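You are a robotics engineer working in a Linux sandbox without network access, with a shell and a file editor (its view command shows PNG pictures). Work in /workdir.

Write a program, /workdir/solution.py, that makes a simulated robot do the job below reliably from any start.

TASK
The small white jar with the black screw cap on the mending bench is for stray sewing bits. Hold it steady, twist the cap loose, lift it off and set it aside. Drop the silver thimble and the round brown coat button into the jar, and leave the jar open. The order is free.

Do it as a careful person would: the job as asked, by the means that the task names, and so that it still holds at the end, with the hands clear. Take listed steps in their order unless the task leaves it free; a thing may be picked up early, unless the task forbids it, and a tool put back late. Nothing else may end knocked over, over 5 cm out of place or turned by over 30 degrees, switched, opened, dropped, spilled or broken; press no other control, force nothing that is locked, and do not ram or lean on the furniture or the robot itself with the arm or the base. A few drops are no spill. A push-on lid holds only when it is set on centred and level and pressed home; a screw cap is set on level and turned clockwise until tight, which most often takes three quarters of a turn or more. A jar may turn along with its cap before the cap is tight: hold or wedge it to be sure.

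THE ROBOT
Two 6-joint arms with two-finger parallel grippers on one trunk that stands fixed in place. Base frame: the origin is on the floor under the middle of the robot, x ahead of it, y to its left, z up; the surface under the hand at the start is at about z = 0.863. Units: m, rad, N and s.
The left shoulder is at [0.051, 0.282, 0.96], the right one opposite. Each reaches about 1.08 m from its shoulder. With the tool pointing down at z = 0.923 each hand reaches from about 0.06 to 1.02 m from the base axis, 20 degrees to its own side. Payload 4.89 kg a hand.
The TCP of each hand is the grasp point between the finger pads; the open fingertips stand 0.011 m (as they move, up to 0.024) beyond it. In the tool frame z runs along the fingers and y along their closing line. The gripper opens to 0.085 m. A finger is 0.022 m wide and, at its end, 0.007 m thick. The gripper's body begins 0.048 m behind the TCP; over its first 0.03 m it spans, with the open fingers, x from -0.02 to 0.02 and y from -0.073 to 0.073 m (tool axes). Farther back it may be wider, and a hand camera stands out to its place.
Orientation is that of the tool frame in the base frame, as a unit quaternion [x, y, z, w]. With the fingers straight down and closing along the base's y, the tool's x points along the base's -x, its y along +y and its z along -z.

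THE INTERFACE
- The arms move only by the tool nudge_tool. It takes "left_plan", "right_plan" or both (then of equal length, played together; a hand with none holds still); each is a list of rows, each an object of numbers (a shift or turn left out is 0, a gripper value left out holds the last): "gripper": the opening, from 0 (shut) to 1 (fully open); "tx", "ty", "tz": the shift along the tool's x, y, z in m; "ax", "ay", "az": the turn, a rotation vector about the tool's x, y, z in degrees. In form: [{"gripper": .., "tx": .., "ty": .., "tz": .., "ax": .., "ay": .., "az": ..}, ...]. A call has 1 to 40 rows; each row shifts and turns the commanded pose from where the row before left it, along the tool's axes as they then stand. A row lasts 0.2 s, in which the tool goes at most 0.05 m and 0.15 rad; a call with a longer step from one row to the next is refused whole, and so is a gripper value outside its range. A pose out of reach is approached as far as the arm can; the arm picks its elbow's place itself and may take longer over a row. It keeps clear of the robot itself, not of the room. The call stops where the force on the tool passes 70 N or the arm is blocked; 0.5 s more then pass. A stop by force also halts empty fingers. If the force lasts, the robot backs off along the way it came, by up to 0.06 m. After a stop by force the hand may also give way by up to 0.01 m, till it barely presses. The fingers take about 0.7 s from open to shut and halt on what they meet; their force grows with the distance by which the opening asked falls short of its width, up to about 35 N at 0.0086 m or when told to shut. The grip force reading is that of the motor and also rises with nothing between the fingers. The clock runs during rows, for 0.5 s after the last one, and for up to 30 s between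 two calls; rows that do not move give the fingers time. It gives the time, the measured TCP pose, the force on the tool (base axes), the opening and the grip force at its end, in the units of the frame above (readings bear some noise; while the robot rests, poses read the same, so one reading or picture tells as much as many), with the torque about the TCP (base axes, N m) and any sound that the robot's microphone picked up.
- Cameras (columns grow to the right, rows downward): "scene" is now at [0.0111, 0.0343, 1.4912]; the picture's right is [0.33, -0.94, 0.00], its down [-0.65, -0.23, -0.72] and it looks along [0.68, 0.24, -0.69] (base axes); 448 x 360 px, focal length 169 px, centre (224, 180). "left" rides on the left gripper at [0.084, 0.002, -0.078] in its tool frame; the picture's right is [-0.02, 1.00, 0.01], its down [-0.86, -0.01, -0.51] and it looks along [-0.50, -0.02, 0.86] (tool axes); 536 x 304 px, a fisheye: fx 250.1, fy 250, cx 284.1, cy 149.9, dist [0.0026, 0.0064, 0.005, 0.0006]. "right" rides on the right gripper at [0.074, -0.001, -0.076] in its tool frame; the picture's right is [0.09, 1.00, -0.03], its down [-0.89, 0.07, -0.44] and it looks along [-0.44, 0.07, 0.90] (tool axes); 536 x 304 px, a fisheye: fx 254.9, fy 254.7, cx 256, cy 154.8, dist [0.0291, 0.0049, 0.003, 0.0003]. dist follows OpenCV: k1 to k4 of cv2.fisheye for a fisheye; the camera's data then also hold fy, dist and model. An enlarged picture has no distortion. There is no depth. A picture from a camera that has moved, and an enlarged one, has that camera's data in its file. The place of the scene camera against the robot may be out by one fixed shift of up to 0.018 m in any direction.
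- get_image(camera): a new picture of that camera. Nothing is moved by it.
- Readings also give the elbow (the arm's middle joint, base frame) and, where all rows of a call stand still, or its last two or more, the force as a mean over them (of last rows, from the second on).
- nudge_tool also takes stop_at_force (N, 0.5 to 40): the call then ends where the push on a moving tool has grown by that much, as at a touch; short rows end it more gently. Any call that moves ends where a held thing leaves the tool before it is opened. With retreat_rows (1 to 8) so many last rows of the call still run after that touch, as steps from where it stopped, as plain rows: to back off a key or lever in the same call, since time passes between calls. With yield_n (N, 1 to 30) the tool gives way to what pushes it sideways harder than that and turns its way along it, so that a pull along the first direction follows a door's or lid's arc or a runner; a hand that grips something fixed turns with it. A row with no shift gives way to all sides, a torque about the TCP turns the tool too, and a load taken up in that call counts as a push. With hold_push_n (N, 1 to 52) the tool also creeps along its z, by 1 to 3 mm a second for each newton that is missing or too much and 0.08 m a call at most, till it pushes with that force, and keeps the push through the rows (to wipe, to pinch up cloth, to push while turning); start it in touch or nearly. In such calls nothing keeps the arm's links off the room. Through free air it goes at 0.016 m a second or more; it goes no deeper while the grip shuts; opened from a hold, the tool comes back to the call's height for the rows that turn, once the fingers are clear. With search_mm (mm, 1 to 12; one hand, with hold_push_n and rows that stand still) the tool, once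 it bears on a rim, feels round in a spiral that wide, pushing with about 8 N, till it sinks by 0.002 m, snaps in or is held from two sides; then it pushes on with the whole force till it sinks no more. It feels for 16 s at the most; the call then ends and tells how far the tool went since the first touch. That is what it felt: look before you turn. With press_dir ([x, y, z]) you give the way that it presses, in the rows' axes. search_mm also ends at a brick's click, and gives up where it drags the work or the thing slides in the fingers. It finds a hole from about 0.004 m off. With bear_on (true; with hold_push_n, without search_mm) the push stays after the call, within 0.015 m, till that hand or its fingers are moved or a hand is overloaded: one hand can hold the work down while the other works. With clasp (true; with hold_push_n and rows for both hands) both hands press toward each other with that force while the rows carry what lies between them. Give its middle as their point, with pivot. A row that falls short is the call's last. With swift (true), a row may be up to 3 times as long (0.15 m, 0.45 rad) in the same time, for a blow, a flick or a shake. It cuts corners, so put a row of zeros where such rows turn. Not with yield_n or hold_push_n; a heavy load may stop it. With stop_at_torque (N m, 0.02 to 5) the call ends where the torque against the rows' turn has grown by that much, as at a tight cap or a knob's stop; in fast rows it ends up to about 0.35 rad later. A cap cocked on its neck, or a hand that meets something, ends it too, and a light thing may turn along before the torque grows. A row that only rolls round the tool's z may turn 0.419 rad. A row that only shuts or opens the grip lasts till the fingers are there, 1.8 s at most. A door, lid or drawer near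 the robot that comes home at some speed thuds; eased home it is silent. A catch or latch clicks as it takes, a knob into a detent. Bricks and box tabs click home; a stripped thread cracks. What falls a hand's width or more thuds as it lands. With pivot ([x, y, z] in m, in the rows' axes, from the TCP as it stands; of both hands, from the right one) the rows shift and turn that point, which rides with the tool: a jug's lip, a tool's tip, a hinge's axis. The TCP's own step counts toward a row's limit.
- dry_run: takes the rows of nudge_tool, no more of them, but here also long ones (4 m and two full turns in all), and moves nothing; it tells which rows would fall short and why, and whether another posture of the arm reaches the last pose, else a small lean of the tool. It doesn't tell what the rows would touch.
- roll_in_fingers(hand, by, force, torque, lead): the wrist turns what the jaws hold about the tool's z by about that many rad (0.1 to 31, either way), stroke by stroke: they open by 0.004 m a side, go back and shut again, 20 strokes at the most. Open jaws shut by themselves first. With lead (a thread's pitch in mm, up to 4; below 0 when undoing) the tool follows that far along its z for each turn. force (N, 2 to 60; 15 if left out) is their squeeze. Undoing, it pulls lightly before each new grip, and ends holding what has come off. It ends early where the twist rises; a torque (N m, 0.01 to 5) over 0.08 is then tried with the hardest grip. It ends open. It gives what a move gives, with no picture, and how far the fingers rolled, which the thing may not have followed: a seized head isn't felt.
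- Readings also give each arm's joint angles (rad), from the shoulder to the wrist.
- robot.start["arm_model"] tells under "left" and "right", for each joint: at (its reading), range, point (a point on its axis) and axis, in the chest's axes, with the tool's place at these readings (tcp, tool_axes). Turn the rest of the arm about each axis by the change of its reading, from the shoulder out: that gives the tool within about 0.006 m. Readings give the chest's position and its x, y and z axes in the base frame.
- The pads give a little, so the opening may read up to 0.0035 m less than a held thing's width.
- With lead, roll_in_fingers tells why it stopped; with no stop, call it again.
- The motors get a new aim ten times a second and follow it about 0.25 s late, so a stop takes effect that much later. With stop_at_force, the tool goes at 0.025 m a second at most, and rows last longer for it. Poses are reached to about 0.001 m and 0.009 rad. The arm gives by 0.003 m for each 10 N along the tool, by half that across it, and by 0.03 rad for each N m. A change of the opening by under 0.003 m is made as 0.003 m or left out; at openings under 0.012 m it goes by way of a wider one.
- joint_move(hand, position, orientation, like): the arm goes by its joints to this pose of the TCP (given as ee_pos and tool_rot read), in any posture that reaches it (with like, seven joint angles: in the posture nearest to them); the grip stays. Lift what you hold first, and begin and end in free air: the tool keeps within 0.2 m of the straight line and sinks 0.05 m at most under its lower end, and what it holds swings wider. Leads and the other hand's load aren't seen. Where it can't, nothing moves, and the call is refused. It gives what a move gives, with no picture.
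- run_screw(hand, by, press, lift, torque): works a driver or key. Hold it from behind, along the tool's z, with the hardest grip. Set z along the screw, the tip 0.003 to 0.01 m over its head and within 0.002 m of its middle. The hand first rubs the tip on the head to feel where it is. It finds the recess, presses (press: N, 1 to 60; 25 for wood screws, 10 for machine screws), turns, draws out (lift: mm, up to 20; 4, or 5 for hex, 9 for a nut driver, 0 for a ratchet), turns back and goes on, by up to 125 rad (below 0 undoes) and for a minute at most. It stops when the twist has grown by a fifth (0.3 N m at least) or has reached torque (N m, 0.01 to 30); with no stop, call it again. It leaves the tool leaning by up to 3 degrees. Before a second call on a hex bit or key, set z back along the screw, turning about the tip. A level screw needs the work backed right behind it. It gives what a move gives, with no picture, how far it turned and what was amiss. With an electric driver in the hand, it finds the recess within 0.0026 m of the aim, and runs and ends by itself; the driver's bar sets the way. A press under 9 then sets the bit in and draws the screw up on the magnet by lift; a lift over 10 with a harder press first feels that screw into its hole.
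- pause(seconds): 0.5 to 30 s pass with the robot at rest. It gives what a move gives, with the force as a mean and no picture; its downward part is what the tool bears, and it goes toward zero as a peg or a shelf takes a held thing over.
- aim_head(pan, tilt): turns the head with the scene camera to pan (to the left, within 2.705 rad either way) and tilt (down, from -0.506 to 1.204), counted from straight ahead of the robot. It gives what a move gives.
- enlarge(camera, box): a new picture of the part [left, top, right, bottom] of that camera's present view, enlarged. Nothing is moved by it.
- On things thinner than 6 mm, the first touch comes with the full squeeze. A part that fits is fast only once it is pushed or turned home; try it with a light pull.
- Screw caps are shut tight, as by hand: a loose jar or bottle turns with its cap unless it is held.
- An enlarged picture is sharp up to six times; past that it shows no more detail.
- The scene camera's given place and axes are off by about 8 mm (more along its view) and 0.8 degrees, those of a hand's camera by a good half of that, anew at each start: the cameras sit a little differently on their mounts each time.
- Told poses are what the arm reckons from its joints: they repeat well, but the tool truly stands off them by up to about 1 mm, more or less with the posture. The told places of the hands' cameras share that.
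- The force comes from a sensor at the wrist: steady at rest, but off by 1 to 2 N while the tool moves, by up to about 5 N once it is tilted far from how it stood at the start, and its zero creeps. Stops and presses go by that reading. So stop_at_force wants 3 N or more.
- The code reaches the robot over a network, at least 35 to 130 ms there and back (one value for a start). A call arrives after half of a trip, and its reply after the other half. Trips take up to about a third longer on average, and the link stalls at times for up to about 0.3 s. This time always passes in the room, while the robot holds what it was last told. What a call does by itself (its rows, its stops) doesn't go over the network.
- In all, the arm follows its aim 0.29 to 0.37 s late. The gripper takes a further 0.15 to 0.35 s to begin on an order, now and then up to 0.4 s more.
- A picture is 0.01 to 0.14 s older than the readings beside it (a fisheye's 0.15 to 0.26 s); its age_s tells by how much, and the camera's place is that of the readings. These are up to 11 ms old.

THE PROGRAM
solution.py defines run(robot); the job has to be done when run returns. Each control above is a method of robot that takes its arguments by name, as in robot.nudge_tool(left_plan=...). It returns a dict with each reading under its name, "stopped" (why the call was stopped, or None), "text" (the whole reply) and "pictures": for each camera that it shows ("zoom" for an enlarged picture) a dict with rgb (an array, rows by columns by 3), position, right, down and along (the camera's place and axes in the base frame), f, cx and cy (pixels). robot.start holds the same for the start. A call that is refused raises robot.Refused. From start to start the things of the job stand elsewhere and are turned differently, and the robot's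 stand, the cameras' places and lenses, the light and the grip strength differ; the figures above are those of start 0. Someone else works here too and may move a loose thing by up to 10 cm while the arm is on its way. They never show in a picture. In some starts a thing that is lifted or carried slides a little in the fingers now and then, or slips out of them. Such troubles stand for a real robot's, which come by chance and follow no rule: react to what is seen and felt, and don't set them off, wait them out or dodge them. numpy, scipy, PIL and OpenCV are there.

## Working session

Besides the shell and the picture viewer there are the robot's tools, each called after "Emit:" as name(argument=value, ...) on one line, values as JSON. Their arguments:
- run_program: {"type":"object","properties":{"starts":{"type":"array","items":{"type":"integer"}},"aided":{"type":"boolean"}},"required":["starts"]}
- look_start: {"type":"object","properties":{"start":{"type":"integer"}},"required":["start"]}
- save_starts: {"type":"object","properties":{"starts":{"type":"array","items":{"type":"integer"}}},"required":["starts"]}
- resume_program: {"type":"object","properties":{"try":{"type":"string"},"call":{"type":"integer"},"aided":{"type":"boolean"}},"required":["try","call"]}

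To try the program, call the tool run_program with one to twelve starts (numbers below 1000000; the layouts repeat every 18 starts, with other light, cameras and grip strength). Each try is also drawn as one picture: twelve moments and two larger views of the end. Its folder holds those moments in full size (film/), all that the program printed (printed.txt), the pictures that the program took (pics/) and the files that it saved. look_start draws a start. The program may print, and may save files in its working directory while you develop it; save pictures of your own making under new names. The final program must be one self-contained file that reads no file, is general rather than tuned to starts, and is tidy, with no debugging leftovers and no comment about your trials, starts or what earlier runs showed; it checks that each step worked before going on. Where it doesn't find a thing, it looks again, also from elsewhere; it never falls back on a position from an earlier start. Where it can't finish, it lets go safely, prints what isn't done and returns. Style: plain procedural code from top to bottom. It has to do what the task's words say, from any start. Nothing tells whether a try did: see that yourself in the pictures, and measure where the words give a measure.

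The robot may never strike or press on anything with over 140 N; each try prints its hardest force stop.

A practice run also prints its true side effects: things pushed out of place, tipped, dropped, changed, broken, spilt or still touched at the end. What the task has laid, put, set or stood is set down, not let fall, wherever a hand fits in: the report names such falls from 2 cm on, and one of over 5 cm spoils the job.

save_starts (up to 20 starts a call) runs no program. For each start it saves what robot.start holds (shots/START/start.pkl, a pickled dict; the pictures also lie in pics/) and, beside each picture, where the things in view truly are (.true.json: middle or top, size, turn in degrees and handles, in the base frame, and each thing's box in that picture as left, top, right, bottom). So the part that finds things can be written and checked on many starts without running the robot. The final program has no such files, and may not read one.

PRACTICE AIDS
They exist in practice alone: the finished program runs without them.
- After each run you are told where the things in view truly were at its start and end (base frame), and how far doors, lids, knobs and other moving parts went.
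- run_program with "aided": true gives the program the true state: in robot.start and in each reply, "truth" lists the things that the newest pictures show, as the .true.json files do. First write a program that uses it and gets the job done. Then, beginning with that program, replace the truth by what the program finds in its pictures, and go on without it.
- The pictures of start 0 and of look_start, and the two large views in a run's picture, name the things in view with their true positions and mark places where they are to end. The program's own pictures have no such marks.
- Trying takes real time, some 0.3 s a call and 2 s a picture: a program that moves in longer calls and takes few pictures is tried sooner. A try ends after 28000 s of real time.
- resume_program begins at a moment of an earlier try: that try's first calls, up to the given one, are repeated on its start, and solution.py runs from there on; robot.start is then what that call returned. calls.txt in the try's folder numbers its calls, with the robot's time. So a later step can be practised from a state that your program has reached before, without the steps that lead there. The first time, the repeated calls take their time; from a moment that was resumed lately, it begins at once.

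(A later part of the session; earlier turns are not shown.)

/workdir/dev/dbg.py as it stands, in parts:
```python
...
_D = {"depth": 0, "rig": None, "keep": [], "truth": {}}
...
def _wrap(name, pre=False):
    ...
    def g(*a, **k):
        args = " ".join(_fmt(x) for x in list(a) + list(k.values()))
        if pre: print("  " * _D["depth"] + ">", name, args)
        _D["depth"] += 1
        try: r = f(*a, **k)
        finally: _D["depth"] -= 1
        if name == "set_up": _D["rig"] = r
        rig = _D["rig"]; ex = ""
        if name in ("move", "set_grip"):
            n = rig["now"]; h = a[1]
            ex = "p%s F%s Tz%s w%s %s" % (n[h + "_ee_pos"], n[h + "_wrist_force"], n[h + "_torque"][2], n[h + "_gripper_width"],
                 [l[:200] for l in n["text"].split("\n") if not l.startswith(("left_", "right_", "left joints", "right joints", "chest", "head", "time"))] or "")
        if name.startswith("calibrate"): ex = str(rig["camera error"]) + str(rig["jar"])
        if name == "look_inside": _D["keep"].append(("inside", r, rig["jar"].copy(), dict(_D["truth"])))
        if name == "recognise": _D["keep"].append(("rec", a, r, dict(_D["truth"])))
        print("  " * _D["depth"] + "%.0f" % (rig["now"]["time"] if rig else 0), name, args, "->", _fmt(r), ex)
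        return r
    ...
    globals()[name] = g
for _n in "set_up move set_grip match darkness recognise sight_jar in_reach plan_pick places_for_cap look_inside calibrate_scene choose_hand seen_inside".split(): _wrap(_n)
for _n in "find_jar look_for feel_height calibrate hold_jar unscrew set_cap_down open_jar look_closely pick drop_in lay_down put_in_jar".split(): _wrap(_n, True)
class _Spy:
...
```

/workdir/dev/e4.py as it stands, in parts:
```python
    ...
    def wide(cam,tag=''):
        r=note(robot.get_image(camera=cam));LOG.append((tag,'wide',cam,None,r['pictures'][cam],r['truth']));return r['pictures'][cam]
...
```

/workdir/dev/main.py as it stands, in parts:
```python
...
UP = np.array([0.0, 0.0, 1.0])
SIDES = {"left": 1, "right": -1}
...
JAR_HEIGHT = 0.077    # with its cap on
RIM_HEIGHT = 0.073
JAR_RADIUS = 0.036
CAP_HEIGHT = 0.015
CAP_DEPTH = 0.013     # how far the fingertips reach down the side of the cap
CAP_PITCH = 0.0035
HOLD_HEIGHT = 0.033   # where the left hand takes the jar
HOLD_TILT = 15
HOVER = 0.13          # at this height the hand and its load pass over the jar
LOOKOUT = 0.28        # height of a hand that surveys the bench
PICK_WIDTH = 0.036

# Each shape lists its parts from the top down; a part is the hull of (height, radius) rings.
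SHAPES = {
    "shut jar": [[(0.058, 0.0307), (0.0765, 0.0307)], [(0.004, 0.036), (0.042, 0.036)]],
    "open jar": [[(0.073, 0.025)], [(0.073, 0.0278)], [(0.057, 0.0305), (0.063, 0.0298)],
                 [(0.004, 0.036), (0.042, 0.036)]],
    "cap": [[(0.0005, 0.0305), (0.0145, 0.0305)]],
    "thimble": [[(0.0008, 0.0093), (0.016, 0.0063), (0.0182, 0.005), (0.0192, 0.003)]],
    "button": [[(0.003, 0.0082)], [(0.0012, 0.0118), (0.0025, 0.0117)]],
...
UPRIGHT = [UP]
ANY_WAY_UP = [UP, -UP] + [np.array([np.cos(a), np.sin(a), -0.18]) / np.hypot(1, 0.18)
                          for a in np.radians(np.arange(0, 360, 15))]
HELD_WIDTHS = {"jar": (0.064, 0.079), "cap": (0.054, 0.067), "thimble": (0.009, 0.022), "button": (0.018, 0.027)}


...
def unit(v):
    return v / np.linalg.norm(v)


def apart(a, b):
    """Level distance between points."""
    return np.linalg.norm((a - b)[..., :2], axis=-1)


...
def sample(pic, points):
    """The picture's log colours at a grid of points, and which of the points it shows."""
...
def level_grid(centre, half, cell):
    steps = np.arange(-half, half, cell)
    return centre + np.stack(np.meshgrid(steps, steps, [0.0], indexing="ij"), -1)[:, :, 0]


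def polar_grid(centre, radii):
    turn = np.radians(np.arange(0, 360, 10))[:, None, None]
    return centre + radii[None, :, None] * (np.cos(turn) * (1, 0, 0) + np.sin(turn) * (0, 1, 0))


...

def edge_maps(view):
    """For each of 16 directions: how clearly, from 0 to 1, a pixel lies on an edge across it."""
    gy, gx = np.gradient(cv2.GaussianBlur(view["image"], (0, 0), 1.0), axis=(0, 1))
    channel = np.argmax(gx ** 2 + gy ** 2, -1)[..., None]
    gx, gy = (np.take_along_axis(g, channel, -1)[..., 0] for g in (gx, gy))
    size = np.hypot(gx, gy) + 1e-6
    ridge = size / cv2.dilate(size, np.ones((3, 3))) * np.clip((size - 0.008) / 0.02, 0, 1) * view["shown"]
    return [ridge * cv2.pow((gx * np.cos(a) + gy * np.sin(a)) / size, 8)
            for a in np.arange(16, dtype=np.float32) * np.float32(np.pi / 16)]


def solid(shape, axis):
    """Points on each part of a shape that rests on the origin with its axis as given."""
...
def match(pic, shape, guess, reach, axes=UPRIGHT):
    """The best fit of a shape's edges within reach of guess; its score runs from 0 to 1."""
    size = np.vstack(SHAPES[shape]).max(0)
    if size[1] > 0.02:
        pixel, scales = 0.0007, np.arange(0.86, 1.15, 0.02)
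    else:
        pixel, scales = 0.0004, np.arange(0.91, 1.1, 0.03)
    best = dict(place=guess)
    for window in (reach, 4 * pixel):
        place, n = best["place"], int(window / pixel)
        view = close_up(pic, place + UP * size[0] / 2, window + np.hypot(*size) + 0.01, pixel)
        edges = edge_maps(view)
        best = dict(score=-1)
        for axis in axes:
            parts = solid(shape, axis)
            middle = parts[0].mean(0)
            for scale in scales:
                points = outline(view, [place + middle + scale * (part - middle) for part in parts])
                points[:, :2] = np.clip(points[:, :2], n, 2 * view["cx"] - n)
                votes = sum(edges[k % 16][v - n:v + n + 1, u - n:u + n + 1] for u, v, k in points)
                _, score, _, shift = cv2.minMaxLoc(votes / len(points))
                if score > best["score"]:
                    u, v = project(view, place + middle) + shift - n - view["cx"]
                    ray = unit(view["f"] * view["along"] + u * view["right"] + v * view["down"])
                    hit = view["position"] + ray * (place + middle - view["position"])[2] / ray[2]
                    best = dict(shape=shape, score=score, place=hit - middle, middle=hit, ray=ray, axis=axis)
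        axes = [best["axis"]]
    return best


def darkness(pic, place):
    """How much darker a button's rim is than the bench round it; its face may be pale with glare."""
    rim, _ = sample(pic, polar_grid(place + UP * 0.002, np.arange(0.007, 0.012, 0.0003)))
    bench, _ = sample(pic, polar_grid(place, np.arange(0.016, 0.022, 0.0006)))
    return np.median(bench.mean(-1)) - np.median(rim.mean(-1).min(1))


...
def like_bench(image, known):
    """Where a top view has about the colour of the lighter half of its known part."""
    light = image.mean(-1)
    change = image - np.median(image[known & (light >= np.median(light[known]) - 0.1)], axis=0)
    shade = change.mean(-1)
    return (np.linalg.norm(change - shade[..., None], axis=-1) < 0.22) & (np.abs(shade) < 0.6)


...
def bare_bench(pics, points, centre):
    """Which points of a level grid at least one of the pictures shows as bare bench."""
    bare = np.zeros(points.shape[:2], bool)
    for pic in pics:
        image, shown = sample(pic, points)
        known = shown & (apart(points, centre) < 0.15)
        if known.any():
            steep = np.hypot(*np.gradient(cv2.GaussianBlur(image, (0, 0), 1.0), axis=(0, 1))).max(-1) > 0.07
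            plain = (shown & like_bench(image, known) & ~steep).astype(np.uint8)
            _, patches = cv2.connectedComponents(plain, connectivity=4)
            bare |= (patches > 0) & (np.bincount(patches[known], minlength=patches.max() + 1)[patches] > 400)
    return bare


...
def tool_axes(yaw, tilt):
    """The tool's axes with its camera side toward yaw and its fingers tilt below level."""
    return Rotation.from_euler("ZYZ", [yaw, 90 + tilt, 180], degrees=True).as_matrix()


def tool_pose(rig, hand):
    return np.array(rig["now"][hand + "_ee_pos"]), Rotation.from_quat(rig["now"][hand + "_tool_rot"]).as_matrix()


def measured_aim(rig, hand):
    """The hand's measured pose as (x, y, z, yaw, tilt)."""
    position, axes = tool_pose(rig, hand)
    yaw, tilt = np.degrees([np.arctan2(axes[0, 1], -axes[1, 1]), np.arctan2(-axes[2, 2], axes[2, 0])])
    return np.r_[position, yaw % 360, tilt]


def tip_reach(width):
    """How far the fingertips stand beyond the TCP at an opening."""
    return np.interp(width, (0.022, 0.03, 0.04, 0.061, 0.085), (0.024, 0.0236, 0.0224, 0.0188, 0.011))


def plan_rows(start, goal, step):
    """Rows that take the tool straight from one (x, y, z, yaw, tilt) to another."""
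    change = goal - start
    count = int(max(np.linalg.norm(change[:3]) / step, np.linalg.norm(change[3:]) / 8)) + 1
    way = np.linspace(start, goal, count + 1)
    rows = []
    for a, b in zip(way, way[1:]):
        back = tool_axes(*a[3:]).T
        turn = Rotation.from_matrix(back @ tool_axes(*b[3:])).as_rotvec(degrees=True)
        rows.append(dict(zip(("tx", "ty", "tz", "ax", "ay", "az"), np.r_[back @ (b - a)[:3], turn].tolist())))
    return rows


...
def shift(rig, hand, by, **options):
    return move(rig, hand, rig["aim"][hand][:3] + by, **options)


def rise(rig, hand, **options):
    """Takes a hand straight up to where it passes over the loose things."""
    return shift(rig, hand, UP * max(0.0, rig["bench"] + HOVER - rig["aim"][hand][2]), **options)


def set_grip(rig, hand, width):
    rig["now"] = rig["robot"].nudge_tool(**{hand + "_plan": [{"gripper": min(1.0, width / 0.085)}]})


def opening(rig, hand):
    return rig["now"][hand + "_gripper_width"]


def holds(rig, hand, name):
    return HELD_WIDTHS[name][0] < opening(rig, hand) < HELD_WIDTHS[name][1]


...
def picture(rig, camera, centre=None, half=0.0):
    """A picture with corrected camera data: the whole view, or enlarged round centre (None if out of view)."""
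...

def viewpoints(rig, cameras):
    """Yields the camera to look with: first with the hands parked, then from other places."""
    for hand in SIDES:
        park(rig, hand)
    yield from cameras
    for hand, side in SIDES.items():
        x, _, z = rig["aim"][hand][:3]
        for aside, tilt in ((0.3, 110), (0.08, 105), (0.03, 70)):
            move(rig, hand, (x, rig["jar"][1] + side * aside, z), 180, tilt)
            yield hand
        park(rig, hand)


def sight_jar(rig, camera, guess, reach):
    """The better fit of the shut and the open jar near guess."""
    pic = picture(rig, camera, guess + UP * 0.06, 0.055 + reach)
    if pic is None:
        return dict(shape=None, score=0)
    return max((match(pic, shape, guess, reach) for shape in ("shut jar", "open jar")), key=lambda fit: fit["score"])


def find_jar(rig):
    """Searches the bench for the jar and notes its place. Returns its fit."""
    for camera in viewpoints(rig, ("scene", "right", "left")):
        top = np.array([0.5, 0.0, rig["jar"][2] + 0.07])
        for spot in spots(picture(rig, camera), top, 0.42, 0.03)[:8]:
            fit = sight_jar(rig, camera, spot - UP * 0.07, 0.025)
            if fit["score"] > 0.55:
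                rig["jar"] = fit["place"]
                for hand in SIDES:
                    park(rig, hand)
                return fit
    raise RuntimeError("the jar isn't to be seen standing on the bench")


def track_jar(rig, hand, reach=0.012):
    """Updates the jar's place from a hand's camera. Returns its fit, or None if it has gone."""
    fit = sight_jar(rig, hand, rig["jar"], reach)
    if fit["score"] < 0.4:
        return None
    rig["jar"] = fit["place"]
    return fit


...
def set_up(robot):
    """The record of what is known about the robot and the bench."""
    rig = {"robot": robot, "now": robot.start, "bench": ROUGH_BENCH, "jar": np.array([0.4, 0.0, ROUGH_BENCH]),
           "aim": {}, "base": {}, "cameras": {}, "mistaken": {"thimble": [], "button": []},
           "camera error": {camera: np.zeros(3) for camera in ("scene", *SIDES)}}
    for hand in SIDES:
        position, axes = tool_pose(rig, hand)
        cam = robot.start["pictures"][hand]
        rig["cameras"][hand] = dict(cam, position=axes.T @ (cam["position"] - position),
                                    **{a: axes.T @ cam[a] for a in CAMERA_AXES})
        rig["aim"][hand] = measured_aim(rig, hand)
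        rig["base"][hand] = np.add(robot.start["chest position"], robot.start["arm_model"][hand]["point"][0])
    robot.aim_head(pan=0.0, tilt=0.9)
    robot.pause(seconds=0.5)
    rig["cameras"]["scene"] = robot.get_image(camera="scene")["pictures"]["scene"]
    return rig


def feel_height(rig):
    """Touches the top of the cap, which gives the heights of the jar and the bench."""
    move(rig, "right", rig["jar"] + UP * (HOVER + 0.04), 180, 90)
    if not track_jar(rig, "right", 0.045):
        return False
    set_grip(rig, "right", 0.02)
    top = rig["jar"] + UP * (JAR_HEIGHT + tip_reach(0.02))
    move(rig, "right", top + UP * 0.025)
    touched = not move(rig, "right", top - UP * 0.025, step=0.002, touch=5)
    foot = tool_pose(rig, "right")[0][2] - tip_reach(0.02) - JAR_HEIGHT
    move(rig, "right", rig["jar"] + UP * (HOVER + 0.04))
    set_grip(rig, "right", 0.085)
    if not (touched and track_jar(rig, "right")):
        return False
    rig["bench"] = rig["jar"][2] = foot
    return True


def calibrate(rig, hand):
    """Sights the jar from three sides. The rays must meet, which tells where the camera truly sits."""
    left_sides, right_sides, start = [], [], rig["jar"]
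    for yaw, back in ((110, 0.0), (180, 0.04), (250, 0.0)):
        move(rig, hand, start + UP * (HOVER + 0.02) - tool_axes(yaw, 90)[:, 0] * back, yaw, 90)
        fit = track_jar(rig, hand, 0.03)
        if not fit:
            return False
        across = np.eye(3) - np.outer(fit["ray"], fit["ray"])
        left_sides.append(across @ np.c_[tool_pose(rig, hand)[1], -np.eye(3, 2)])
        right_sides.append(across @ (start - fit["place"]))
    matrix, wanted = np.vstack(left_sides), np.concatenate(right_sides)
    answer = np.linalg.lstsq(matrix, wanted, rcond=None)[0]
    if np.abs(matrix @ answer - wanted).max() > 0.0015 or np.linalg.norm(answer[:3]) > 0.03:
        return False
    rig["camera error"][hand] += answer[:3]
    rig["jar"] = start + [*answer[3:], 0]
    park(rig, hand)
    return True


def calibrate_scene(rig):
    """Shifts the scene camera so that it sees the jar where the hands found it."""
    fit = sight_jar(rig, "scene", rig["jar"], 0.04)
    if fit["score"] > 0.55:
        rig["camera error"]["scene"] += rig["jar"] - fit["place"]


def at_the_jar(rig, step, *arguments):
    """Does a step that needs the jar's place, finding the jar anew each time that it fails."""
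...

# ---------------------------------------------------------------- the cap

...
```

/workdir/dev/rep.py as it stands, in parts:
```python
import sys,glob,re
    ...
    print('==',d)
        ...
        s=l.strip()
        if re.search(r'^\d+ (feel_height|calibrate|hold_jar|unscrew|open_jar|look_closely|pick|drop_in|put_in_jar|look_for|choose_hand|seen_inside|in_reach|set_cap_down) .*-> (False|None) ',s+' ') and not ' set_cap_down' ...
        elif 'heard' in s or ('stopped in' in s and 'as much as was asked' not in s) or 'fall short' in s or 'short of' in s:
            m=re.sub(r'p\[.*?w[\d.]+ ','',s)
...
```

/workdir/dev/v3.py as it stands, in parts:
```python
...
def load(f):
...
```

View /workdir/dev/m1.png

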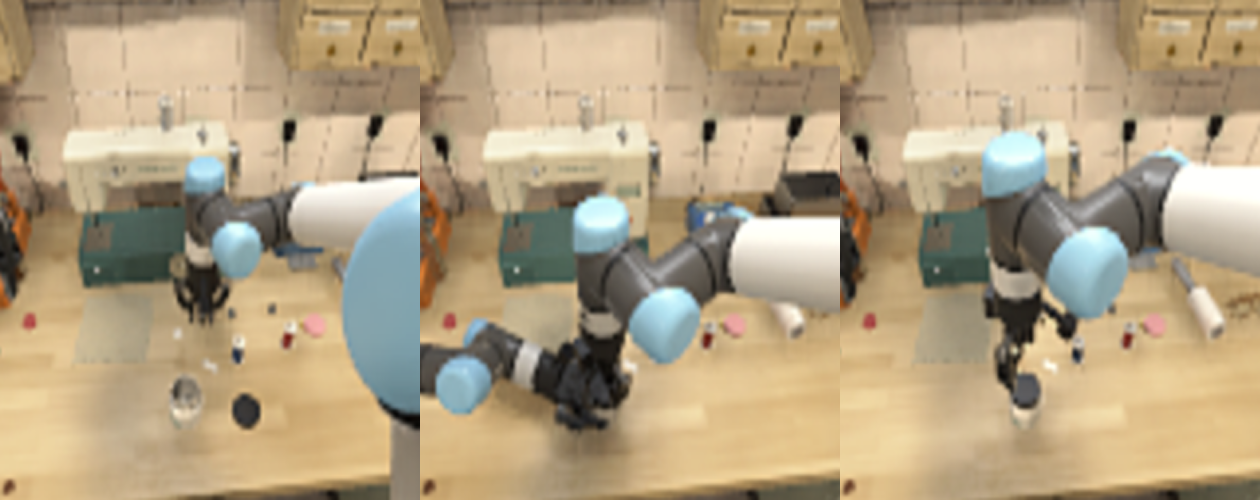

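```bash
cd /workdir && python - <<'EOF'
s=open('dev/main_v1.py').read()
def rep(a,b,n=1):
    global s
    assert s.count(a)>=1,a
    s=s.replace(a,b)
def repfun(name,new):
    global s
    i=s.index('def %s('%name); j=s.find('\n\n\n',i)
    s=s[:i]+new.strip('\n')+(s[j:] if j>0 else '\n') if new else s[:i]+s[j+3:]

rep('PICK_WIDTH = 0.036\n','REACH = 0.86          # of a hand that points straight down, from its arm\'s base\n')
rep('[[(0.0008, 0.0093), (0.016, 0.0063), (0.0182, 0.005), (0.0192, 0.003)]]','[[(0.0003, 0.0087), (0.0158, 0.0068), (0.0183, 0.0056), (0.0194, 0.003)]]')
rep('''np.sin(a), -0.18]) / np.hypot(1, 0.18)
                          for a in np.radians(np.arange(0, 360, 15))]''','''np.sin(a), -0.14]) / np.hypot(1, 0.14)
                          for a in np.radians(np.arange(0, 360, 10))]''')
rep('''HELD_WIDTHS = {"jar": (0.064, 0.079), "cap": (0.054, 0.067), "thimble": (0.009, 0.022), "button": (0.018, 0.027)}
''','''HELD_WIDTHS = {"jar": (0.064, 0.079), "cap": (0.057, 0.067), "thimble": (0.009, 0.024), "button": (0.018, 0.027)}
# The opening that straddles a thing, and how far the hand comes off the bench before it shuts.
PICKING = {"cap": (0.08, 0.008), "thimble": (0.036, 0.005), "button": (0.036, 0.0005)}
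''')
repfun('edge_maps','''
def edge_maps(view):
    """For each of 16 directions: how clearly, from 0 to 1, a pixel lies on a sharp edge across it."""
    gy, gx = slopes(view["image"], 1.0)
    channel = np.argmax(gx ** 2 + gy ** 2, -1)[..., None]
    gx, gy = (np.take_along_axis(g, channel, -1)[..., 0] for g in (gx, gy))
    size = np.hypot(gx, gy) + 1e-6
    sharp = size - 0.7 * np.hypot(*slopes(view["image"], 3.0)).max(-1)
    ridge = size / cv2.dilate(size, np.ones((3, 3))) * np.clip((sharp - 0.004) / 0.012, 0, 1) * view["shown"]
    return [ridge * cv2.pow((gx * np.cos(a) + gy * np.sin(a)) / size, 8)
            for a in np.arange(16, dtype=np.float32) * np.float32(np.pi / 16)]
''')
rep('def edge_maps(','''def slopes(image, blur):
    return np.gradient(cv2.GaussianBlur(image, (0, 0), blur), axis=(0, 1))


def edge_maps(''')
rep('np.hypot(*np.gradient(cv2.GaussianBlur(image, (0, 0), 1.0), axis=(0, 1)))','np.hypot(*slopes(image, 1.0))')
rep('place=hit - middle, middle=hit, ray','place=hit - middle, ray')
repfun('recognise','''
def recognise(pic, name, guess, reach, fallen):
    """The fit of the cap, the thimble or the brown button near guess, or None if it is something else."""
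    fit = match(pic, name, guess, reach, ANY_WAY_UP if fallen and name == "thimble" else UPRIGHT)
    if fit["score"] < (0.6 if fit["axis"] is UP else 0.53):
        return None
    if name == "cap":
        return fit
    if name == "button" and darkness(pic, fit["place"]) < 0.4:
        return None
    rivals = [match(pic, other, fit["place"], 0.008) for other in ("thimble", "button", "bobbin") if other != name]
    limit = fit["score"] - 0.04 if name == "button" else min(fit["score"] - 0.07, 0.64)
    return fit if all(rival["score"] < limit for rival in rivals) else None
''')
repfun('spots','''
def ring_values(values, cells):
    """For each cell of a map, twelve values on a ring round it, from the lowest up."""
    return np.sort([np.roll(values, (round(cells * np.cos(a)), round(cells * np.sin(a))), (0, 1))
                    for a in np.radians(np.arange(0, 360, 30))], axis=0)


def peaks(points, values):
    """The grid points where a map has a clear peak, the highest first."""
    found = (values == cv2.dilate(values, np.ones((11, 11)))) & (values > 0.1)
    return list(points[found][np.argsort(-values[found])])


def dark_discs(pic, centre):
    """Places at the height of centre that are as dark and as wide as the cap or the jar's mouth."""
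    points = level_grid(centre, 0.48, 0.006)
    image, shown = sample(pic, points)
    light = image.mean(-1)
    return peaks(points, (ring_values(light, 7)[3] - cv2.GaussianBlur(light, (0, 0), 2.0)) * shown)


def specks(pic, centre):
    """Places where something as small as a button stands out from the bench."""
    points = level_grid(centre, 0.55, 0.0022)
    image, shown = sample(pic, points + UP * 0.005)
    around = cv2.medianBlur((image * 45).astype(np.uint8), 35).astype(np.float32) / 45
    odd = cv2.GaussianBlur(np.linalg.norm(image - around, axis=-1), (0, 0), 2.2)
    on_bench = shown & like_bench(around, shown) & (np.abs(points[..., 0] - centre[0]) < 0.42)
    return peaks(points, (odd - 1.5 * ring_values(odd, 11)[7]) * on_bench)
''')
rep('def plan_rows(','''def aim_for_tips(point, yaw, tilt, width):
    """The (x, y, z, yaw, tilt) that brings the lowest part of the fingertips to a point."""
    axes = tool_axes(yaw, tilt)
    to_low_corner = -np.sign(90 - tilt) * axes[:, 0] * (0.007, 0.007, 0.011)
    return np.r_[point - to_low_corner - axes[:, 2] * tip_reach(width), yaw, tilt]


def plan_rows(''')
repfun('move','''
def move(rig, hand, goal, step=0.04, touch=None):
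    """Moves a hand straight to (x, y, z), with a new yaw and tilt if given.

    False if it didn't get there, as after a touch of that force.
    """
    start = rig["aim"][hand]
    goal = np.r_[goal, start[len(goal):]]
    if np.allclose(start, goal):
        return True
    rows = plan_rows(start, goal, step) + ([] if touch else [{"tz": 0.0}] * 2)
    options = {"stop_at_force": touch} if touch else {}
    for first in range(0, len(rows), 40):
        rig["now"] = rig["robot"].nudge_tool(**{hand + "_plan": rows[first:first + 40]}, **options)
        stopped, short = rig["now"]["stopped"], "out of reach" in rig["now"]["text"]
        if stopped or short:
            break
    weights = np.array([1, 1, 1, 0.002, 0.002])
    measured = measured_aim(rig, hand)
    way = (goal - start) * weights
    share = (measured - start) * weights @ way / (way @ way) if stopped else 1
    on_line = start + share * (goal - start)
    strayed = np.linalg.norm((measured - on_line) * weights) > (0.003 if short else 0.012)
    rig["aim"][hand] = measured if strayed else on_line
    return not (strayed or stopped)
''')
repfun('in_reach','''
def let_go(rig, hand):
    """Parts the fingers a little, takes the hand straight up and opens it wide."""
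    set_grip(rig, hand, opening(rig, hand) + 0.012)
    rig["now"] = rig["robot"].pause(seconds=0.5)
    rig["taken from"].pop(hand, None)
    rise(rig, hand, step=0.02)
    set_grip(rig, hand, 0.085)


def first_in_reach(rig, hand, ways):
    """The first of the ways, each a list of (x, y, z, yaw, tilt), that the arm can follow; else None."""
    for way in ways:
        rows = [row for a, b in zip([rig["aim"][hand], *way], way) for row in plan_rows(a, b, 0.2)]
        if "fall short" not in rig["robot"].dry_run(**{hand + "_plan": rows[:40]})["text"]:
            return way
    return None
''')
repfun('park','''
def park(rig, *hands):
    """Sends hands to their own sides, where they are out of the way and overlook the bench."""
    x, y, _ = rig["jar"].round(2)
    for hand in hands:
        side, height = SIDES[hand], HOVER if hand in rig["taken from"] else LOOKOUT
        rise(rig, hand)
        move(rig, hand, (np.clip(x, 0.32, 0.62), side * max(0.32, side * y + 0.3), rig["bench"] + height, 180, 80))
''')
repfun('viewpoints','''
def viewpoints(rig):
    """Yields the camera to look with: first with the hands parked, then from other places."""
    park(rig, *SIDES)
    yield from ("scene", "right", "left")
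    for hand, side in SIDES.items():
        if hand not in rig["taken from"]:
            x, _, z = rig["aim"][hand][:3]
            for aside, tilt in ((0.3, 110), (0.08, 105), (0.03, 70)):
                move(rig, hand, (x, rig["jar"][1] + side * aside, z, 180, tilt))
                yield hand
            park(rig, hand)
''')
repfun('find_jar','''
def find_jar(rig):
    """Searches the bench for the jar and notes its place."""
    for camera in viewpoints(rig):
        tops = dark_discs(picture(rig, camera), np.array([0.5, 0.0, rig["bench"] + RIM_HEIGHT]))
        for top in tops[:8]:
            fit = sight_jar(rig, camera, top - UP * RIM_HEIGHT, 0.03)
            if fit["score"] > 0.62:
                rig["jar"] = fit["place"]
                park(rig, *SIDES)
                return
    raise RuntimeError("the jar isn't to be seen standing on the bench")
''')
rep('if fit["score"] < 0.4:\n        return None\n    rig["jar"]','if fit["score"] < 0.5:\n        return None\n    rig["jar"]')
repfun('look_for','''
def look_for(rig, camera, name, hint, fallen):
    """Looks over one camera's view for a thing, beginning near hint."""
    jar, pic = rig["jar"], picture(rig, camera)
    if name == "cap":
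        places = [top - UP * CAP_HEIGHT for top in dark_discs(pic, jar + UP * CAP_HEIGHT)[:8]]
    else:
        places = [place for place in specks(pic, jar + (0.05, 0, 0)) if apart(place, jar) > JAR_RADIUS][:24]
    radius = np.vstack(SHAPES[name])[:, 1].max()
    beside_jar = polar_grid(jar, np.array([JAR_RADIUS + radius + 0.008]))[::4, 0]
    for place in sorted([*places, *beside_jar], key=lambda place: apart(place, hint)):
        pic = picture(rig, camera, place, radius + 0.035)
        fit = pic and recognise(pic, name, place, 0.02, fallen)
        if fit and sum(apart(fit["place"], wrong) < 0.02 for wrong in rig["mistaken"][name]) < 2:
            return fit
    return None
''')
repfun('search','''
def search(rig, name, hint, fallen):
    """Searches the whole bench for the cap, the thimble or the button. Returns its fit, or None."""
    for camera in viewpoints(rig):
        fit = look_for(rig, camera, name, hint, fallen)
        if fit:
            return fit
    return None
''')
rep('''"aim": {}, "base": {}, "cameras": {}, "mistaken": {"thimble": [], "button": []},
''','''"cap": None, "aim": {}, "base": {}, "cameras": {}, "taken from": {}, "blocked holds": 0,
           "mistaken": {name: [] for name in PICKING},
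''')
rep('move(rig, "right", rig["jar"] + UP * (HOVER + 0.04), 180, 90)','move(rig, "right", np.r_[rig["jar"] + UP * (HOVER + 0.04), 180, 90])')
rep('move(rig, hand, start + UP * (HOVER + 0.02) - tool_axes(yaw, 90)[:, 0] * back, yaw, 90)','move(rig, hand, np.r_[start + UP * (HOVER + 0.02) - tool_axes(yaw, 90)[:, 0] * back, yaw, 90])')
s=s[:s.index('# ---------------------------------------------------------------- the cap')]+'''# ---------------------------------------------------------------- fetching and carrying

def look_closely(rig, hand, name, place, fallen):
    """Hovers over a find and checks it, from a side where the jar doesn't hide it. A doubtful one takes two looks."""
    def hidden(yaw):
        sight_line = place + np.outer(np.linspace(0, 0.04, 5), tool_axes(yaw, 90)[:, 0])
        return apart(sight_line, rig["jar"]).min() < JAR_RADIUS + 0.012

    fits = []
    for yaw in sorted((180, 215, 145, 250, 110), key=hidden)[:4]:
        way = first_in_reach(rig, hand, ([aim_for_tips(place + UP * (HOVER - 0.011), yaw, tilt, 0.085)]
                                         for tilt in (90, 70, 105)))
        if not way:
            continue
        if apart(rig["aim"][hand][:3], place) > 0.05 or rig["aim"][hand][2] > way[0][2] + 0.05:
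            move(rig, hand, way[0] - (0.05, 0, 0, 0, 0))
        move(rig, hand, way[0], step=0.005, touch=8)
        pic = picture(rig, hand, place, 0.065)
        fit = pic and recognise(pic, name, place, 0.03, fallen)
        if fit and (fit["score"] > 0.63 or any(apart(fit["place"], other["place"]) < 0.005 for other in fits)):
            return fit
        fits += [fit] if fit else []
    return None


def plan_pick(rig, hand, fit, width, tried):
    """The way down to a thing that keeps the fingers clearest of the jar, of other things and of ways that failed."""
    place = fit["place"]
    points = level_grid(place, 0.15, 0.003)
    bare = bare_bench([picture(rig, hand), picture(rig, "scene")], points, place)
    clutter = points[~bare & (apart(points, place) > width / 2 + 0.006)] - place
    jar_wall = polar_grid(rig["jar"] + UP * 0.045, np.array([JAR_RADIUS]))[:, 0] - place

    def cost(pose):
        yaw, tilt = pose
        axes = tool_axes(yaw, tilt)
        to_clutter, to_jar = (np.linalg.norm(np.maximum(np.abs(things @ axes)[:, :2] - (0.018, 0.05), 0), axis=1)
                              for things in (clutter, jar_wall))
        return (abs(yaw - 180) / 90 + abs(tilt - 90) / 3 + 20 * (fit["axis"] @ axes[:, 1]) ** 2
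                + 0.05 * np.exp(-to_clutter / 0.004).sum() + 5 * np.exp(-to_jar / 0.005).sum()
                + 3 * sum(apart(aim[:3], place) < 0.02 and abs(aim[3] - yaw) < 40 and aim[4] == tilt for aim in tried))

    poses = sorted(((yaw, tilt) for yaw in range(90, 271, 10) for tilt in (90, 78, 102, 65)), key=cost)
    crowding = np.clip(JAR_RADIUS + 0.026 - apart(place, rig["jar"]), 0, 0.006)
    target = place + crowding * unit((place - rig["jar"]) * (1, 1, 0))
    return first_in_reach(rig, hand, ([aim_for_tips(target + UP * height, *pose, width)
                                       for height in (HOVER - 0.024, 0.006, -0.008)] for pose in poses))


def pick(rig, hand, name, fit, tried):
    """Straddles the thing, feels for the bench and grips it. True if it is then in the fingers."""
    width, lift = PICKING[name]
    way = plan_pick(rig, hand, fit, width, tried)
    if not way:
        return False
    above, low, through = way
    tried.append(low)
    set_grip(rig, hand, width)
    if (move(rig, hand, above, step=0.005, touch=8) and move(rig, hand, low, step=0.005, touch=5)
            and not move(rig, hand, through, step=0.001, touch=4)):
        shift(rig, hand, UP * lift)
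        set_grip(rig, hand, 0.0)
        if holds(rig, hand, name):
            rig["taken from"][hand] = fit["place"]
            return True
        set_grip(rig, hand, width)
    rise(rig, hand)
    set_grip(rig, hand, 0.085)
    return False


def fetch(rig, name, hint, fallen):
    """Finds a thing and grips it, with the nearer hand that also reaches the jar. Returns the hand, or None."""
    tried = []
    for _ in range(8):
        found = search(rig, name, hint, fallen)
        if not found and fallen:
            break
        if found:
            hint = found["place"]
            spans = {hand: (apart(hint, base), apart(rig["jar"], base)) for hand, base in rig["base"].items()}
            hand = min(spans, key=lambda hand: (max(*spans[hand], REACH), spans[hand]))
            park(rig, *SIDES)
            fit = look_closely(rig, hand, name, hint, fallen)
            if fit and pick(rig, hand, name, fit, tried):
                return hand
            if not fit:
                rig["mistaken"][name].append(hint)
            find_jar(rig)
        fallen = True
    return None


def carry(rig, hand, goal):
    """Lifts the load and takes it to (x, y, z, yaw, tilt), going round the cap to stay over bare bench."""
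    if not rise(rig, hand, step=0.02):
        return False
    if rig["cap"] is not None:
        nearest = min(np.linspace(rig["aim"][hand], goal, 30), key=lambda aim: apart(aim[:3], rig["cap"]))
        if apart(nearest[:3], rig["cap"]) < 0.05:
            nearest[:2] = rig["cap"][:2] + 0.065 * unit(nearest[:2] - rig["cap"][:2] + (0.01, 0))
            if not move(rig, hand, nearest, step=0.02):
                return False
    return move(rig, hand, goal, step=0.02)


def set_down(rig, hand, places):
    """Lowers the load at the first of the places where it meets the bench itself, and lets go.

    Returns that place, or None if the load got away.
    """
    width, resting = opening(rig, hand), None
    for place in places:
        if (carry(rig, hand, np.r_[place + UP * HOVER, rig["aim"][hand][3:]])
                and move(rig, hand, place + UP * 0.08, step=0.02)):
            move(rig, hand, place + UP * 0.01, step=0.003, touch=5)
        if opening(rig, hand) < width - 0.004:
            break
        if rig["aim"][hand][2] < rig["bench"] + 0.033:
            resting = place
            break
    let_go(rig, hand)
    return resting


# ---------------------------------------------------------------- opening the jar

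def ways_to_hold(rig):
    """Ways for the left hand to come at the jar so that its wrist lies level or higher, clear of the bench."""
    x, y, _ = rig["jar"] - rig["base"]["left"]
    wrist_to_tcp = 0.361
    level = 360 + np.degrees(np.arctan2(y, x) - np.arccos(min(1.0, wrist_to_tcp / np.hypot(x, y))))
    for yaw in min(level - 6, 255) - np.roll((0, 15, 30), rig["blocked holds"] // 2):
        beside = rig["jar"] - 0.04 * tool_axes(yaw, HOLD_TILT)[:, 2]
        yield [np.r_[beside + UP * (HOVER + 0.02), yaw, 70], np.r_[beside + UP * (HOVER - 0.02), yaw, HOLD_TILT],
               *(np.r_[spot + UP * HOLD_HEIGHT, yaw, HOLD_TILT] for spot in (beside, rig["jar"]))]


def hold_jar(rig):
    """Takes the body of the jar from the side with the left hand, looking at it before each stage."""
    way = first_in_reach(rig, "left", ways_to_hold(rig))
    if not way:
        raise RuntimeError("the left hand can't reach round the jar")
    planned_for = rig["jar"]
    if not (move(rig, "left", way[0]) and move(rig, "left", way[1])):
        return False
    for aim in way[2:]:
        if not track_jar(rig, "left"):
            return False
        if not move(rig, "left", aim[:3] + rig["jar"] - planned_for, step=0.005, touch=7):
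            rig["blocked holds"] += 1
            return False
    if not track_jar(rig, "left"):
        return False
    set_grip(rig, "left", 0.0)
    return holds(rig, "left", "jar")


def leave_jar(rig):
    """Opens the tilted left hand and takes it up and away from the jar."""
    set_grip(rig, "left", 0.085)
    shift(rig, "left", UP * 0.02 - 0.015 * tool_pose(rig, "left")[1][:, 2], step=0.01)
    rise(rig, "left", step=0.02)
    move(rig, "left", np.r_[rig["aim"]["left"][:4] + (0, 0, 0.03, 0), 70])
    park(rig, "left")


def places_for_cap(rig):
    """Bare places on the bench to the right of the jar, the best first."""
    jar, cell = rig["jar"], 0.003
    points = level_grid(jar, 0.4, cell)
    bare = bare_bench([picture(rig, "scene"), picture(rig, "right")], points, jar + (0.03, -0.1, 0))
    room = cv2.distanceTransform(bare.astype(np.uint8), cv2.DIST_L2, 5) * cell
    from_arm = apart(points, rig["base"]["right"])
    usable = ((room > 0.04) & (points[..., 1] < jar[1] - 0.07) & (points[..., 0] < jar[0] + 0.12)
              & (np.abs(apart(points, jar) - 0.23) < 0.1) & (from_arm > 0.25) & (from_arm < REACH))
    worth = np.minimum(room, 0.08) - 0.1 * apart(points, jar)
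    places = []
    while usable.any() and len(places) < 3:
        places.append(points[usable][np.argmax(worth[usable])])
        usable &= apart(points, places[-1]) > 0.06
    if not places:
        raise RuntimeError("there is no bare place for the cap")
    return places


def sight_cap(rig):
    """Where the right hand's camera sees the cap on the held jar, or None if it sees the mouth open."""
    jar, yaw = rig["jar"], rig["aim"]["left"][3] - SWING
    move(rig, "right", np.r_[jar + UP * (HOVER + 0.03) + 0.015 * tool_axes(yaw + SWING, 90)[:, 0], yaw, 90])
    fit = sight_jar(rig, "right", jar, 0.006)
    if fit["shape"] == "open jar" and fit["score"] > 0.55:
        return None
    seat = jar + UP * (JAR_HEIGHT - CAP_HEIGHT)
    fit = match(picture(rig, "right", seat, 0.08), "cap", seat, 0.03)
    return np.r_[fit["place"][:2], jar[2]] if fit["score"] > 0.45 and apart(fit["place"], jar) > 0.006 else jar


def unscrew(rig, place):
    """Turns the cap anticlockwise, stroke by stroke, until a light pull lifts it. True if it is in the hand."""
    middle, risen = rig["aim"]["left"][3], 0.0
    grip = place + UP * (JAR_HEIGHT - CAP_DEPTH + tip_reach(0.061))
    move(rig, "right", grip + UP * 0.035)
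    if not move(rig, "right", grip, step=0.004, touch=6):
        return False
    for stroke in range(10):
        set_grip(rig, "right", 0.0)
        if not (holds(rig, "right", "cap") and holds(rig, "left", "jar")):
            return False
        if stroke or not rig["cap freed"]:
            risen = min(risen + CAP_PITCH * 2 * SWING / 360, 0.005)
            move(rig, "right", np.r_[grip + UP * risen, middle + SWING])
        if stroke >= 2 or rig["cap freed"]:
            lifted = shift(rig, "right", UP * 0.016, step=0.001, touch=7)
            if lifted or not holds(rig, "right", "cap"):
                rig["cap freed"] = True
                return lifted and move(rig, "right", np.r_[grip + UP * 0.035, middle], step=0.01)
        set_grip(rig, "right", 0.073)
        move(rig, "right", np.r_[grip + UP * risen, middle - SWING])
    return False


def open_jar(rig):
    """Holds the jar, takes its cap off and sets it aside. True if the jar is then seen to be open."""
    opened = False
    if hold_jar(rig):
        places = places_for_cap(rig)
        for _ in range(3):
            cap = sight_cap(rig)
            opened = cap is None
            if opened:
                break
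            if unscrew(rig, cap):
                rig["taken from"]["right"] = places[0]
                rig["cap"] = set_down(rig, "right", places)
            else:
                let_go(rig, "right")
        park(rig, "right")
    leave_jar(rig)
    return opened


def tidy_cap(rig):
    """Fetches a cap that got away and sets it aside properly. True once it has been set down."""
    for _ in range(3):
        if rig["cap"] is not None:
            break
        places = places_for_cap(rig)
        hand = fetch(rig, "cap", rig["jar"], True)
        if not hand:
            break
        rig["cap"] = set_down(rig, hand, places)
    return rig["cap"] is not None


# ---------------------------------------------------------------- filling the jar

def drop_in(rig, hand, name):
    """Carries the thing to the jar and lets it go right at the mouth. True once the hand is empty."""
    if carry(rig, hand, np.r_[rig["jar"] + (0.015, 0, HOVER), 180, 90]) or holds(rig, hand, name):
        fit = track_jar(rig, hand, 0.03)
        if not fit or fit["shape"] != "open jar":
            return False
        mouth = rig["jar"] + UP * (RIM_HEIGHT + tip_reach(opening(rig, hand)) + 0.002)
        over_mouth = (move(rig, hand, mouth + UP * 0.025, step=0.02) and move(rig, hand, mouth, step=0.004, touch=5)
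                      and track_jar(rig, hand) and apart(rig["jar"], mouth) < 0.008)
        if not over_mouth and holds(rig, hand, name):
            return False
    let_go(rig, hand)
    return True


def look_inside(rig, hand):
    """Looks at the jar's floor from straight above and notes which of the two things lie on it."""
    yaw = 180 + 50 * SIDES[hand]
    camera = tool_axes(yaw, 75) @ (rig["cameras"][hand]["position"] + rig["camera error"][hand])
    over = rig["jar"]
    move(rig, hand, np.r_[over - camera * (1, 1, 0) + UP * HOVER, yaw, 75])
    if not track_jar(rig, hand, 0.03):
        return False
    if apart(over, rig["jar"]) > 0.005:
        shift(rig, hand, rig["jar"] - over)
    floor = rig["jar"] + UP * 0.004
    pic = picture(rig, hand, floor, 0.055)
    shade = np.exp(np.median(sample(pic, polar_grid(floor, np.arange(0.012, 0.03, 0.001)))[0], axis=(0, 1))) - 15
    # The thimble is lighter than the floor and the button darker, so each is looked for with the other blanked out.
    views = {"thimble": (np.maximum(pic["rgb"], shade), ANY_WAY_UP), "button": (np.minimum(pic["rgb"], shade), UPRIGHT)}
    rig["inside"] = [name for name, (rgb, axes) in views.items()
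                     if match(dict(pic, rgb=rgb), name, floor, 0.026, axes)["score"] > 0.46]
    return True


def put_in_jar(rig, name):
    """Drops the thimble or the button into the jar, fetching it anew if it gets away. True once it is seen inside."""
    hint = rig["jar"]
    for attempt in range(5):
        hand = fetch(rig, name, hint, attempt > 0)
        if not hand:
            break
        at_the_jar(rig, drop_in, hand, name)
        hint = rig["aim"][hand][:3]
        at_the_jar(rig, look_inside, hand)
        if name in rig["inside"]:
            return True
    return False


# ---------------------------------------------------------------- the job

def clear_hands(rig):
    """Sets down whatever is still held and takes both hands away."""
    for hand in ("right", "left"):
        if hand in rig["taken from"]:
            set_down(rig, hand, [rig["taken from"][hand]])
        elif rig["aim"][hand][4] < 45:
            leave_jar(rig)
        elif opening(rig, hand) < 0.08:
            let_go(rig, hand)
        park(rig, hand)


def run(robot):
    rig = set_up(robot)
    undone = {"jar": "the jar isn't open", "cap": "the cap isn't set aside",
              "button": "the brown button isn't seen in the jar", "thimble": "the thimble isn't seen in the jar"}
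    try:
        find_jar(rig)
        at_the_jar(rig, feel_height)
        at_the_jar(rig, calibrate, "right")
        at_the_jar(rig, calibrate, "left")
        calibrate_scene(rig)
        at_the_jar(rig, open_jar)
        del undone["jar"]
        if tidy_cap(rig):
            del undone["cap"]
        for name in ("button", "thimble"):
            if put_in_jar(rig, name):
                del undone[name]
    except (RuntimeError, robot.Refused) as trouble:
        print("Stopped:", trouble)
    clear_hands(rig)
    print("Not done: " + "; ".join(undone.values()) if undone else "Done: the thimble and the button are in the open jar.")
'''
rep('CAP_PITCH = 0.0035\n','CAP_PITCH = 0.0035\nSWING = 50            # a stroke turns the cap from this far on one side of the left hand to the other\n')
rep('"cap": None, "aim"','"cap": None, "cap freed": False, "inside": [], "aim"')
open('dev/main.py','w').write(s)

d=open('dev/dbg.py').read()
d=d.replace('''        if name == "look_inside": _D["keep"].append(("inside", r, rig["jar"].copy(), dict(_D["truth"])))
''','''        if name == "look_inside": _D["keep"].append(("inside", _D["pic"], rig["jar"].copy(), dict(_D["truth"]))); ex = str(rig["inside"])
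        if name == "sight_cap": _D["keep"].append(("cap", _D["pic"], rig["jar"].copy(), dict(_D["truth"])))
        if name == "picture": _D["pic"] = r; return r
        if name == "move" and _D.get("n") is rig["now"]: return r
        if name in ("move", "set_grip"): _D["n"] = rig["now"]
''')
d=d.replace('"set_up move set_grip match darkness recognise sight_jar in_reach plan_pick places_for_cap look_inside calibrate_scene choose_hand seen_inside"','"set_up picture move set_grip match darkness recognise sight_jar first_in_reach places_for_cap calibrate_scene"')
d=d.replace('unscrew set_cap_down open_jar look_closely pick drop_in lay_down put_in_jar','unscrew set_down open_jar look_closely pick drop_in put_in_jar look_inside sight_cap fetch tidy_cap')
open('dev/dbg.py','w').write(d)
r=open('dev/rep.py').read()
r=r.replace("choose_hand|seen_inside|in_reach|set_cap_down","look_inside|first_in_reach|set_down|fetch|tidy_cap").replace(" and not ' set_cap_down' in s","")
r=r.replace("        elif 'heard'","        elif ' look_inside ' in s and '->' in s: print('  ',s[:80],[re.search(r'fit.(\\w+ [\\d.]+)',x).group(1) for x in L[L.index(l)-2:L.index(l)]])\n        elif 'out of reach' in s or 'heard'")
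open('dev/rep.py','w').write(r)
EOF
python -m pyflakes dev/main.py 2>&1 | head; cat > dev/t7.py <<'EOF'
import pickle,glob,sys,json,numpy as np
sys.path.insert(0,'dev')
import main as M
out={}
for i in range(38):
    s=pickle.load(open('shots/%d/start.pkl'%i,'rb'))
    for cam in ('scene','left','right'):
        f=glob.glob('shots/%d/pics/*%s.true.json'%(i,cam))[0]
        T=json.load(open(f)); T=T if isinstance(T,list) else T.get('things',T)
        j=[t for t in T if t['name']=='odds jar']
        if not j: continue
        c=np.array(j[0]['centre'])
        P=M.dark_discs(s['pictures'][cam],np.array([.5,0,.936]))
        r=[k for k,p in enumerate(P) if M.apart(p,c)<0.035]
        out.setdefault(cam,[]).append(r[0] if r else -1)
print(out)
EOF
python dev/t7.py
```

```text
python3.13: No module named pyflakes
{'scene': [4, 8, -1, 14, 13, 2, 4, 4, 7, 5, 4, 4, 7, 1, 3, 14, 9, 9, 4, 9, 15, 17, 15, -1, 3, 7, 2, 12, 0, 4, 14, 1, 3, 6, 5, 13, 1, 6], 'left': [0, 1, -1, -1, -1, 2, 1, 0, 1, 7, 0, 0, -1, 7, 3, -1, 1, -1, 0, -1, -1, -1, -1, 3, 0, 0, 2, 0, 0, 0, -1, 0, 3, 1, 0, -1, 0, -1], 'right': [3, 5, 13, -1, -1, 5, 0, -1, 0, 1, 0, 0, -1, 4, 2, -1, 0, 1, 0, -1, -1, -1, -1, 3, 0, 0, 0, 1, 1, 0, -1, 3, 3, -1, 0, -1, 2, 0]}
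```

```bash
cd /workdir && ls runs/010_start4/pics | head -8; cat > dev/t7.py <<'EOF'
import pickle,glob,sys,json,numpy as np,cv2,re
sys.path.insert(0,'dev')
import main as M
data=[]
for i in range(38):
    s=pickle.load(open('shots/%d/start.pkl'%i,'rb'))
    for cam in ('scene','right'):
        f=glob.glob('shots/%d/pics/*%s.true.json'%(i,cam))[0]
        T=json.load(open(f)); T=T if isinstance(T,list) else T.get('things',T)
        j=[t for t in T if t['name']=='odds jar']
        if j: data.append((cam,s['pictures'][cam],np.array(j[0]['centre'])))
def dd(pic,centre,k,r,mode):
    points = M.level_grid(centre, 0.48, 0.006)
    image, shown = M.sample(pic, points)
    light = image.mean(-1) if mode==0 else np.exp(image.mean(-1))/100
    inner=cv2.GaussianBlur(light, (0, 0), 2.0)
    return M.peaks(points, (M.ring_values(light, r)[k] - inner) * shown)
for a in ((0,7,0),(1,7,0),(0,7,1),(1,7,1),(1,6,1)):
    out={}
    for cam,pic,c in data:
        P=dd(pic,np.array([.5,0,.936]),*a)
        r=[k for k,p in enumerate(P) if M.apart(p,c)<0.045]
        out.setdefault(cam,[]).append(str(r[0]) if r else '-')
    print(a,{k:' '.join(v) for k,v in out.items()})
print([round(min(M.apart(p,c) for p in dd(pic,np.array([.5,0,.936]),1,7,1))*1000) for cam,pic,c in data if cam=='scene'])
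EOF
python dev/t7.py
```

```text
000_left.json
000_left.png
000_right.json
000_right.png
000_scene.json
000_scene.png
003_scene.json
003_scene.png
(0, 7, 0) {'scene': '1 12 - 11 7 7 5 3 8 3 0 3 5 3 1 16 4 5 2 5 - 12 8 3 2 2 1 4 0 1 9 0 2 4 4 12 0 14', 'right': '0 - - - - 0 0 - 0 - 0 0 - 1 0 - 0 - 0 - - - - 1 0 0 0 0 0 0 - 1 0 - 0 - 0 -'}
(1, 7, 0) {'scene': '2 5 9 14 13 10 7 2 2 4 1 2 5 4 2 20 6 6 2 6 19 20 11 3 2 2 1 3 0 1 9 1 3 4 5 12 0 14', 'right': '0 - 12 - - 1 0 - 0 - 0 0 - 1 0 - 0 - 0 - - - - 1 0 0 0 0 0 0 - 1 0 - 0 - 0 -'}
(0, 7, 1) {'scene': '1 8 - 10 6 7 5 2 2 2 0 3 3 3 1 16 2 3 0 3 - 13 5 3 1 0 0 1 0 0 6 0 1 5 1 8 1 -', 'right': '0 - - - - 0 0 - 0 - 0 0 - 0 0 - 0 - 0 - - - - 0 0 0 0 0 0 0 - 0 0 - 0 - 0 -'}
(1, 7, 1) {'scene': '1 2 7 13 9 9 4 1 0 2 1 1 2 3 2 17 2 3 0 5 24 14 9 2 1 1 0 1 0 0 7 1 2 4 1 11 0 19', 'right': '0 - - - - 0 0 - 0 - 0 0 - 0 0 - 0 - 0 - - - - 0 0 0 0 0 0 0 - 0 1 - 0 - 0 -'}
(1, 6, 1) {'scene': '16 12 - 14 9 22 13 - 11 - - - 14 15 13 16 - 12 - 13 - 16 - - - - 9 - - - 12 - 13 9 - 16 - 17', 'right': '0 - - - - 4 0 - 0 - - 0 - - - - 2 - 0 - - - - - 0 1 - 0 11 13 - 6 - - 0 - 3 -'}
[10, 16, 34, 11, 14, 12, 16, 24, 17, 4, 16, 9, 16, 14, 9, 21, 34, 10, 8, 13, 14, 23, 16, 20, 24, 13, 9, 9, 13, 17, 7, 25, 25, 11, 26, 17, 19, 42]
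```

```bash
cd /workdir && cat >> dev/t7.py <<'EOF'
tiles=[]
for i in (15,20,2,37):
    cam,pic,c=[d for d in data if d[0]=='scene'][i]
    ctr=np.array([.5,0,.936])
    im,_=M.sample(pic,M.level_grid(ctr,0.48,0.003)); im=np.clip(np.exp(im)-15,0,255).astype(np.uint8)
    for k,p in enumerate(dd(pic,ctr,1,7,1)[:14]):
        q=((p-ctr+0.48)/0.003).astype(int); cv2.circle(im,(q[1],q[0]),2,(0,255,0),-1)
    tiles.append(im)
cv2.imwrite('dev/m1.png',np.hstack(tiles)[...,::-1])
EOF
python dev/t7.py >/dev/null
```

```text
(no output)
```

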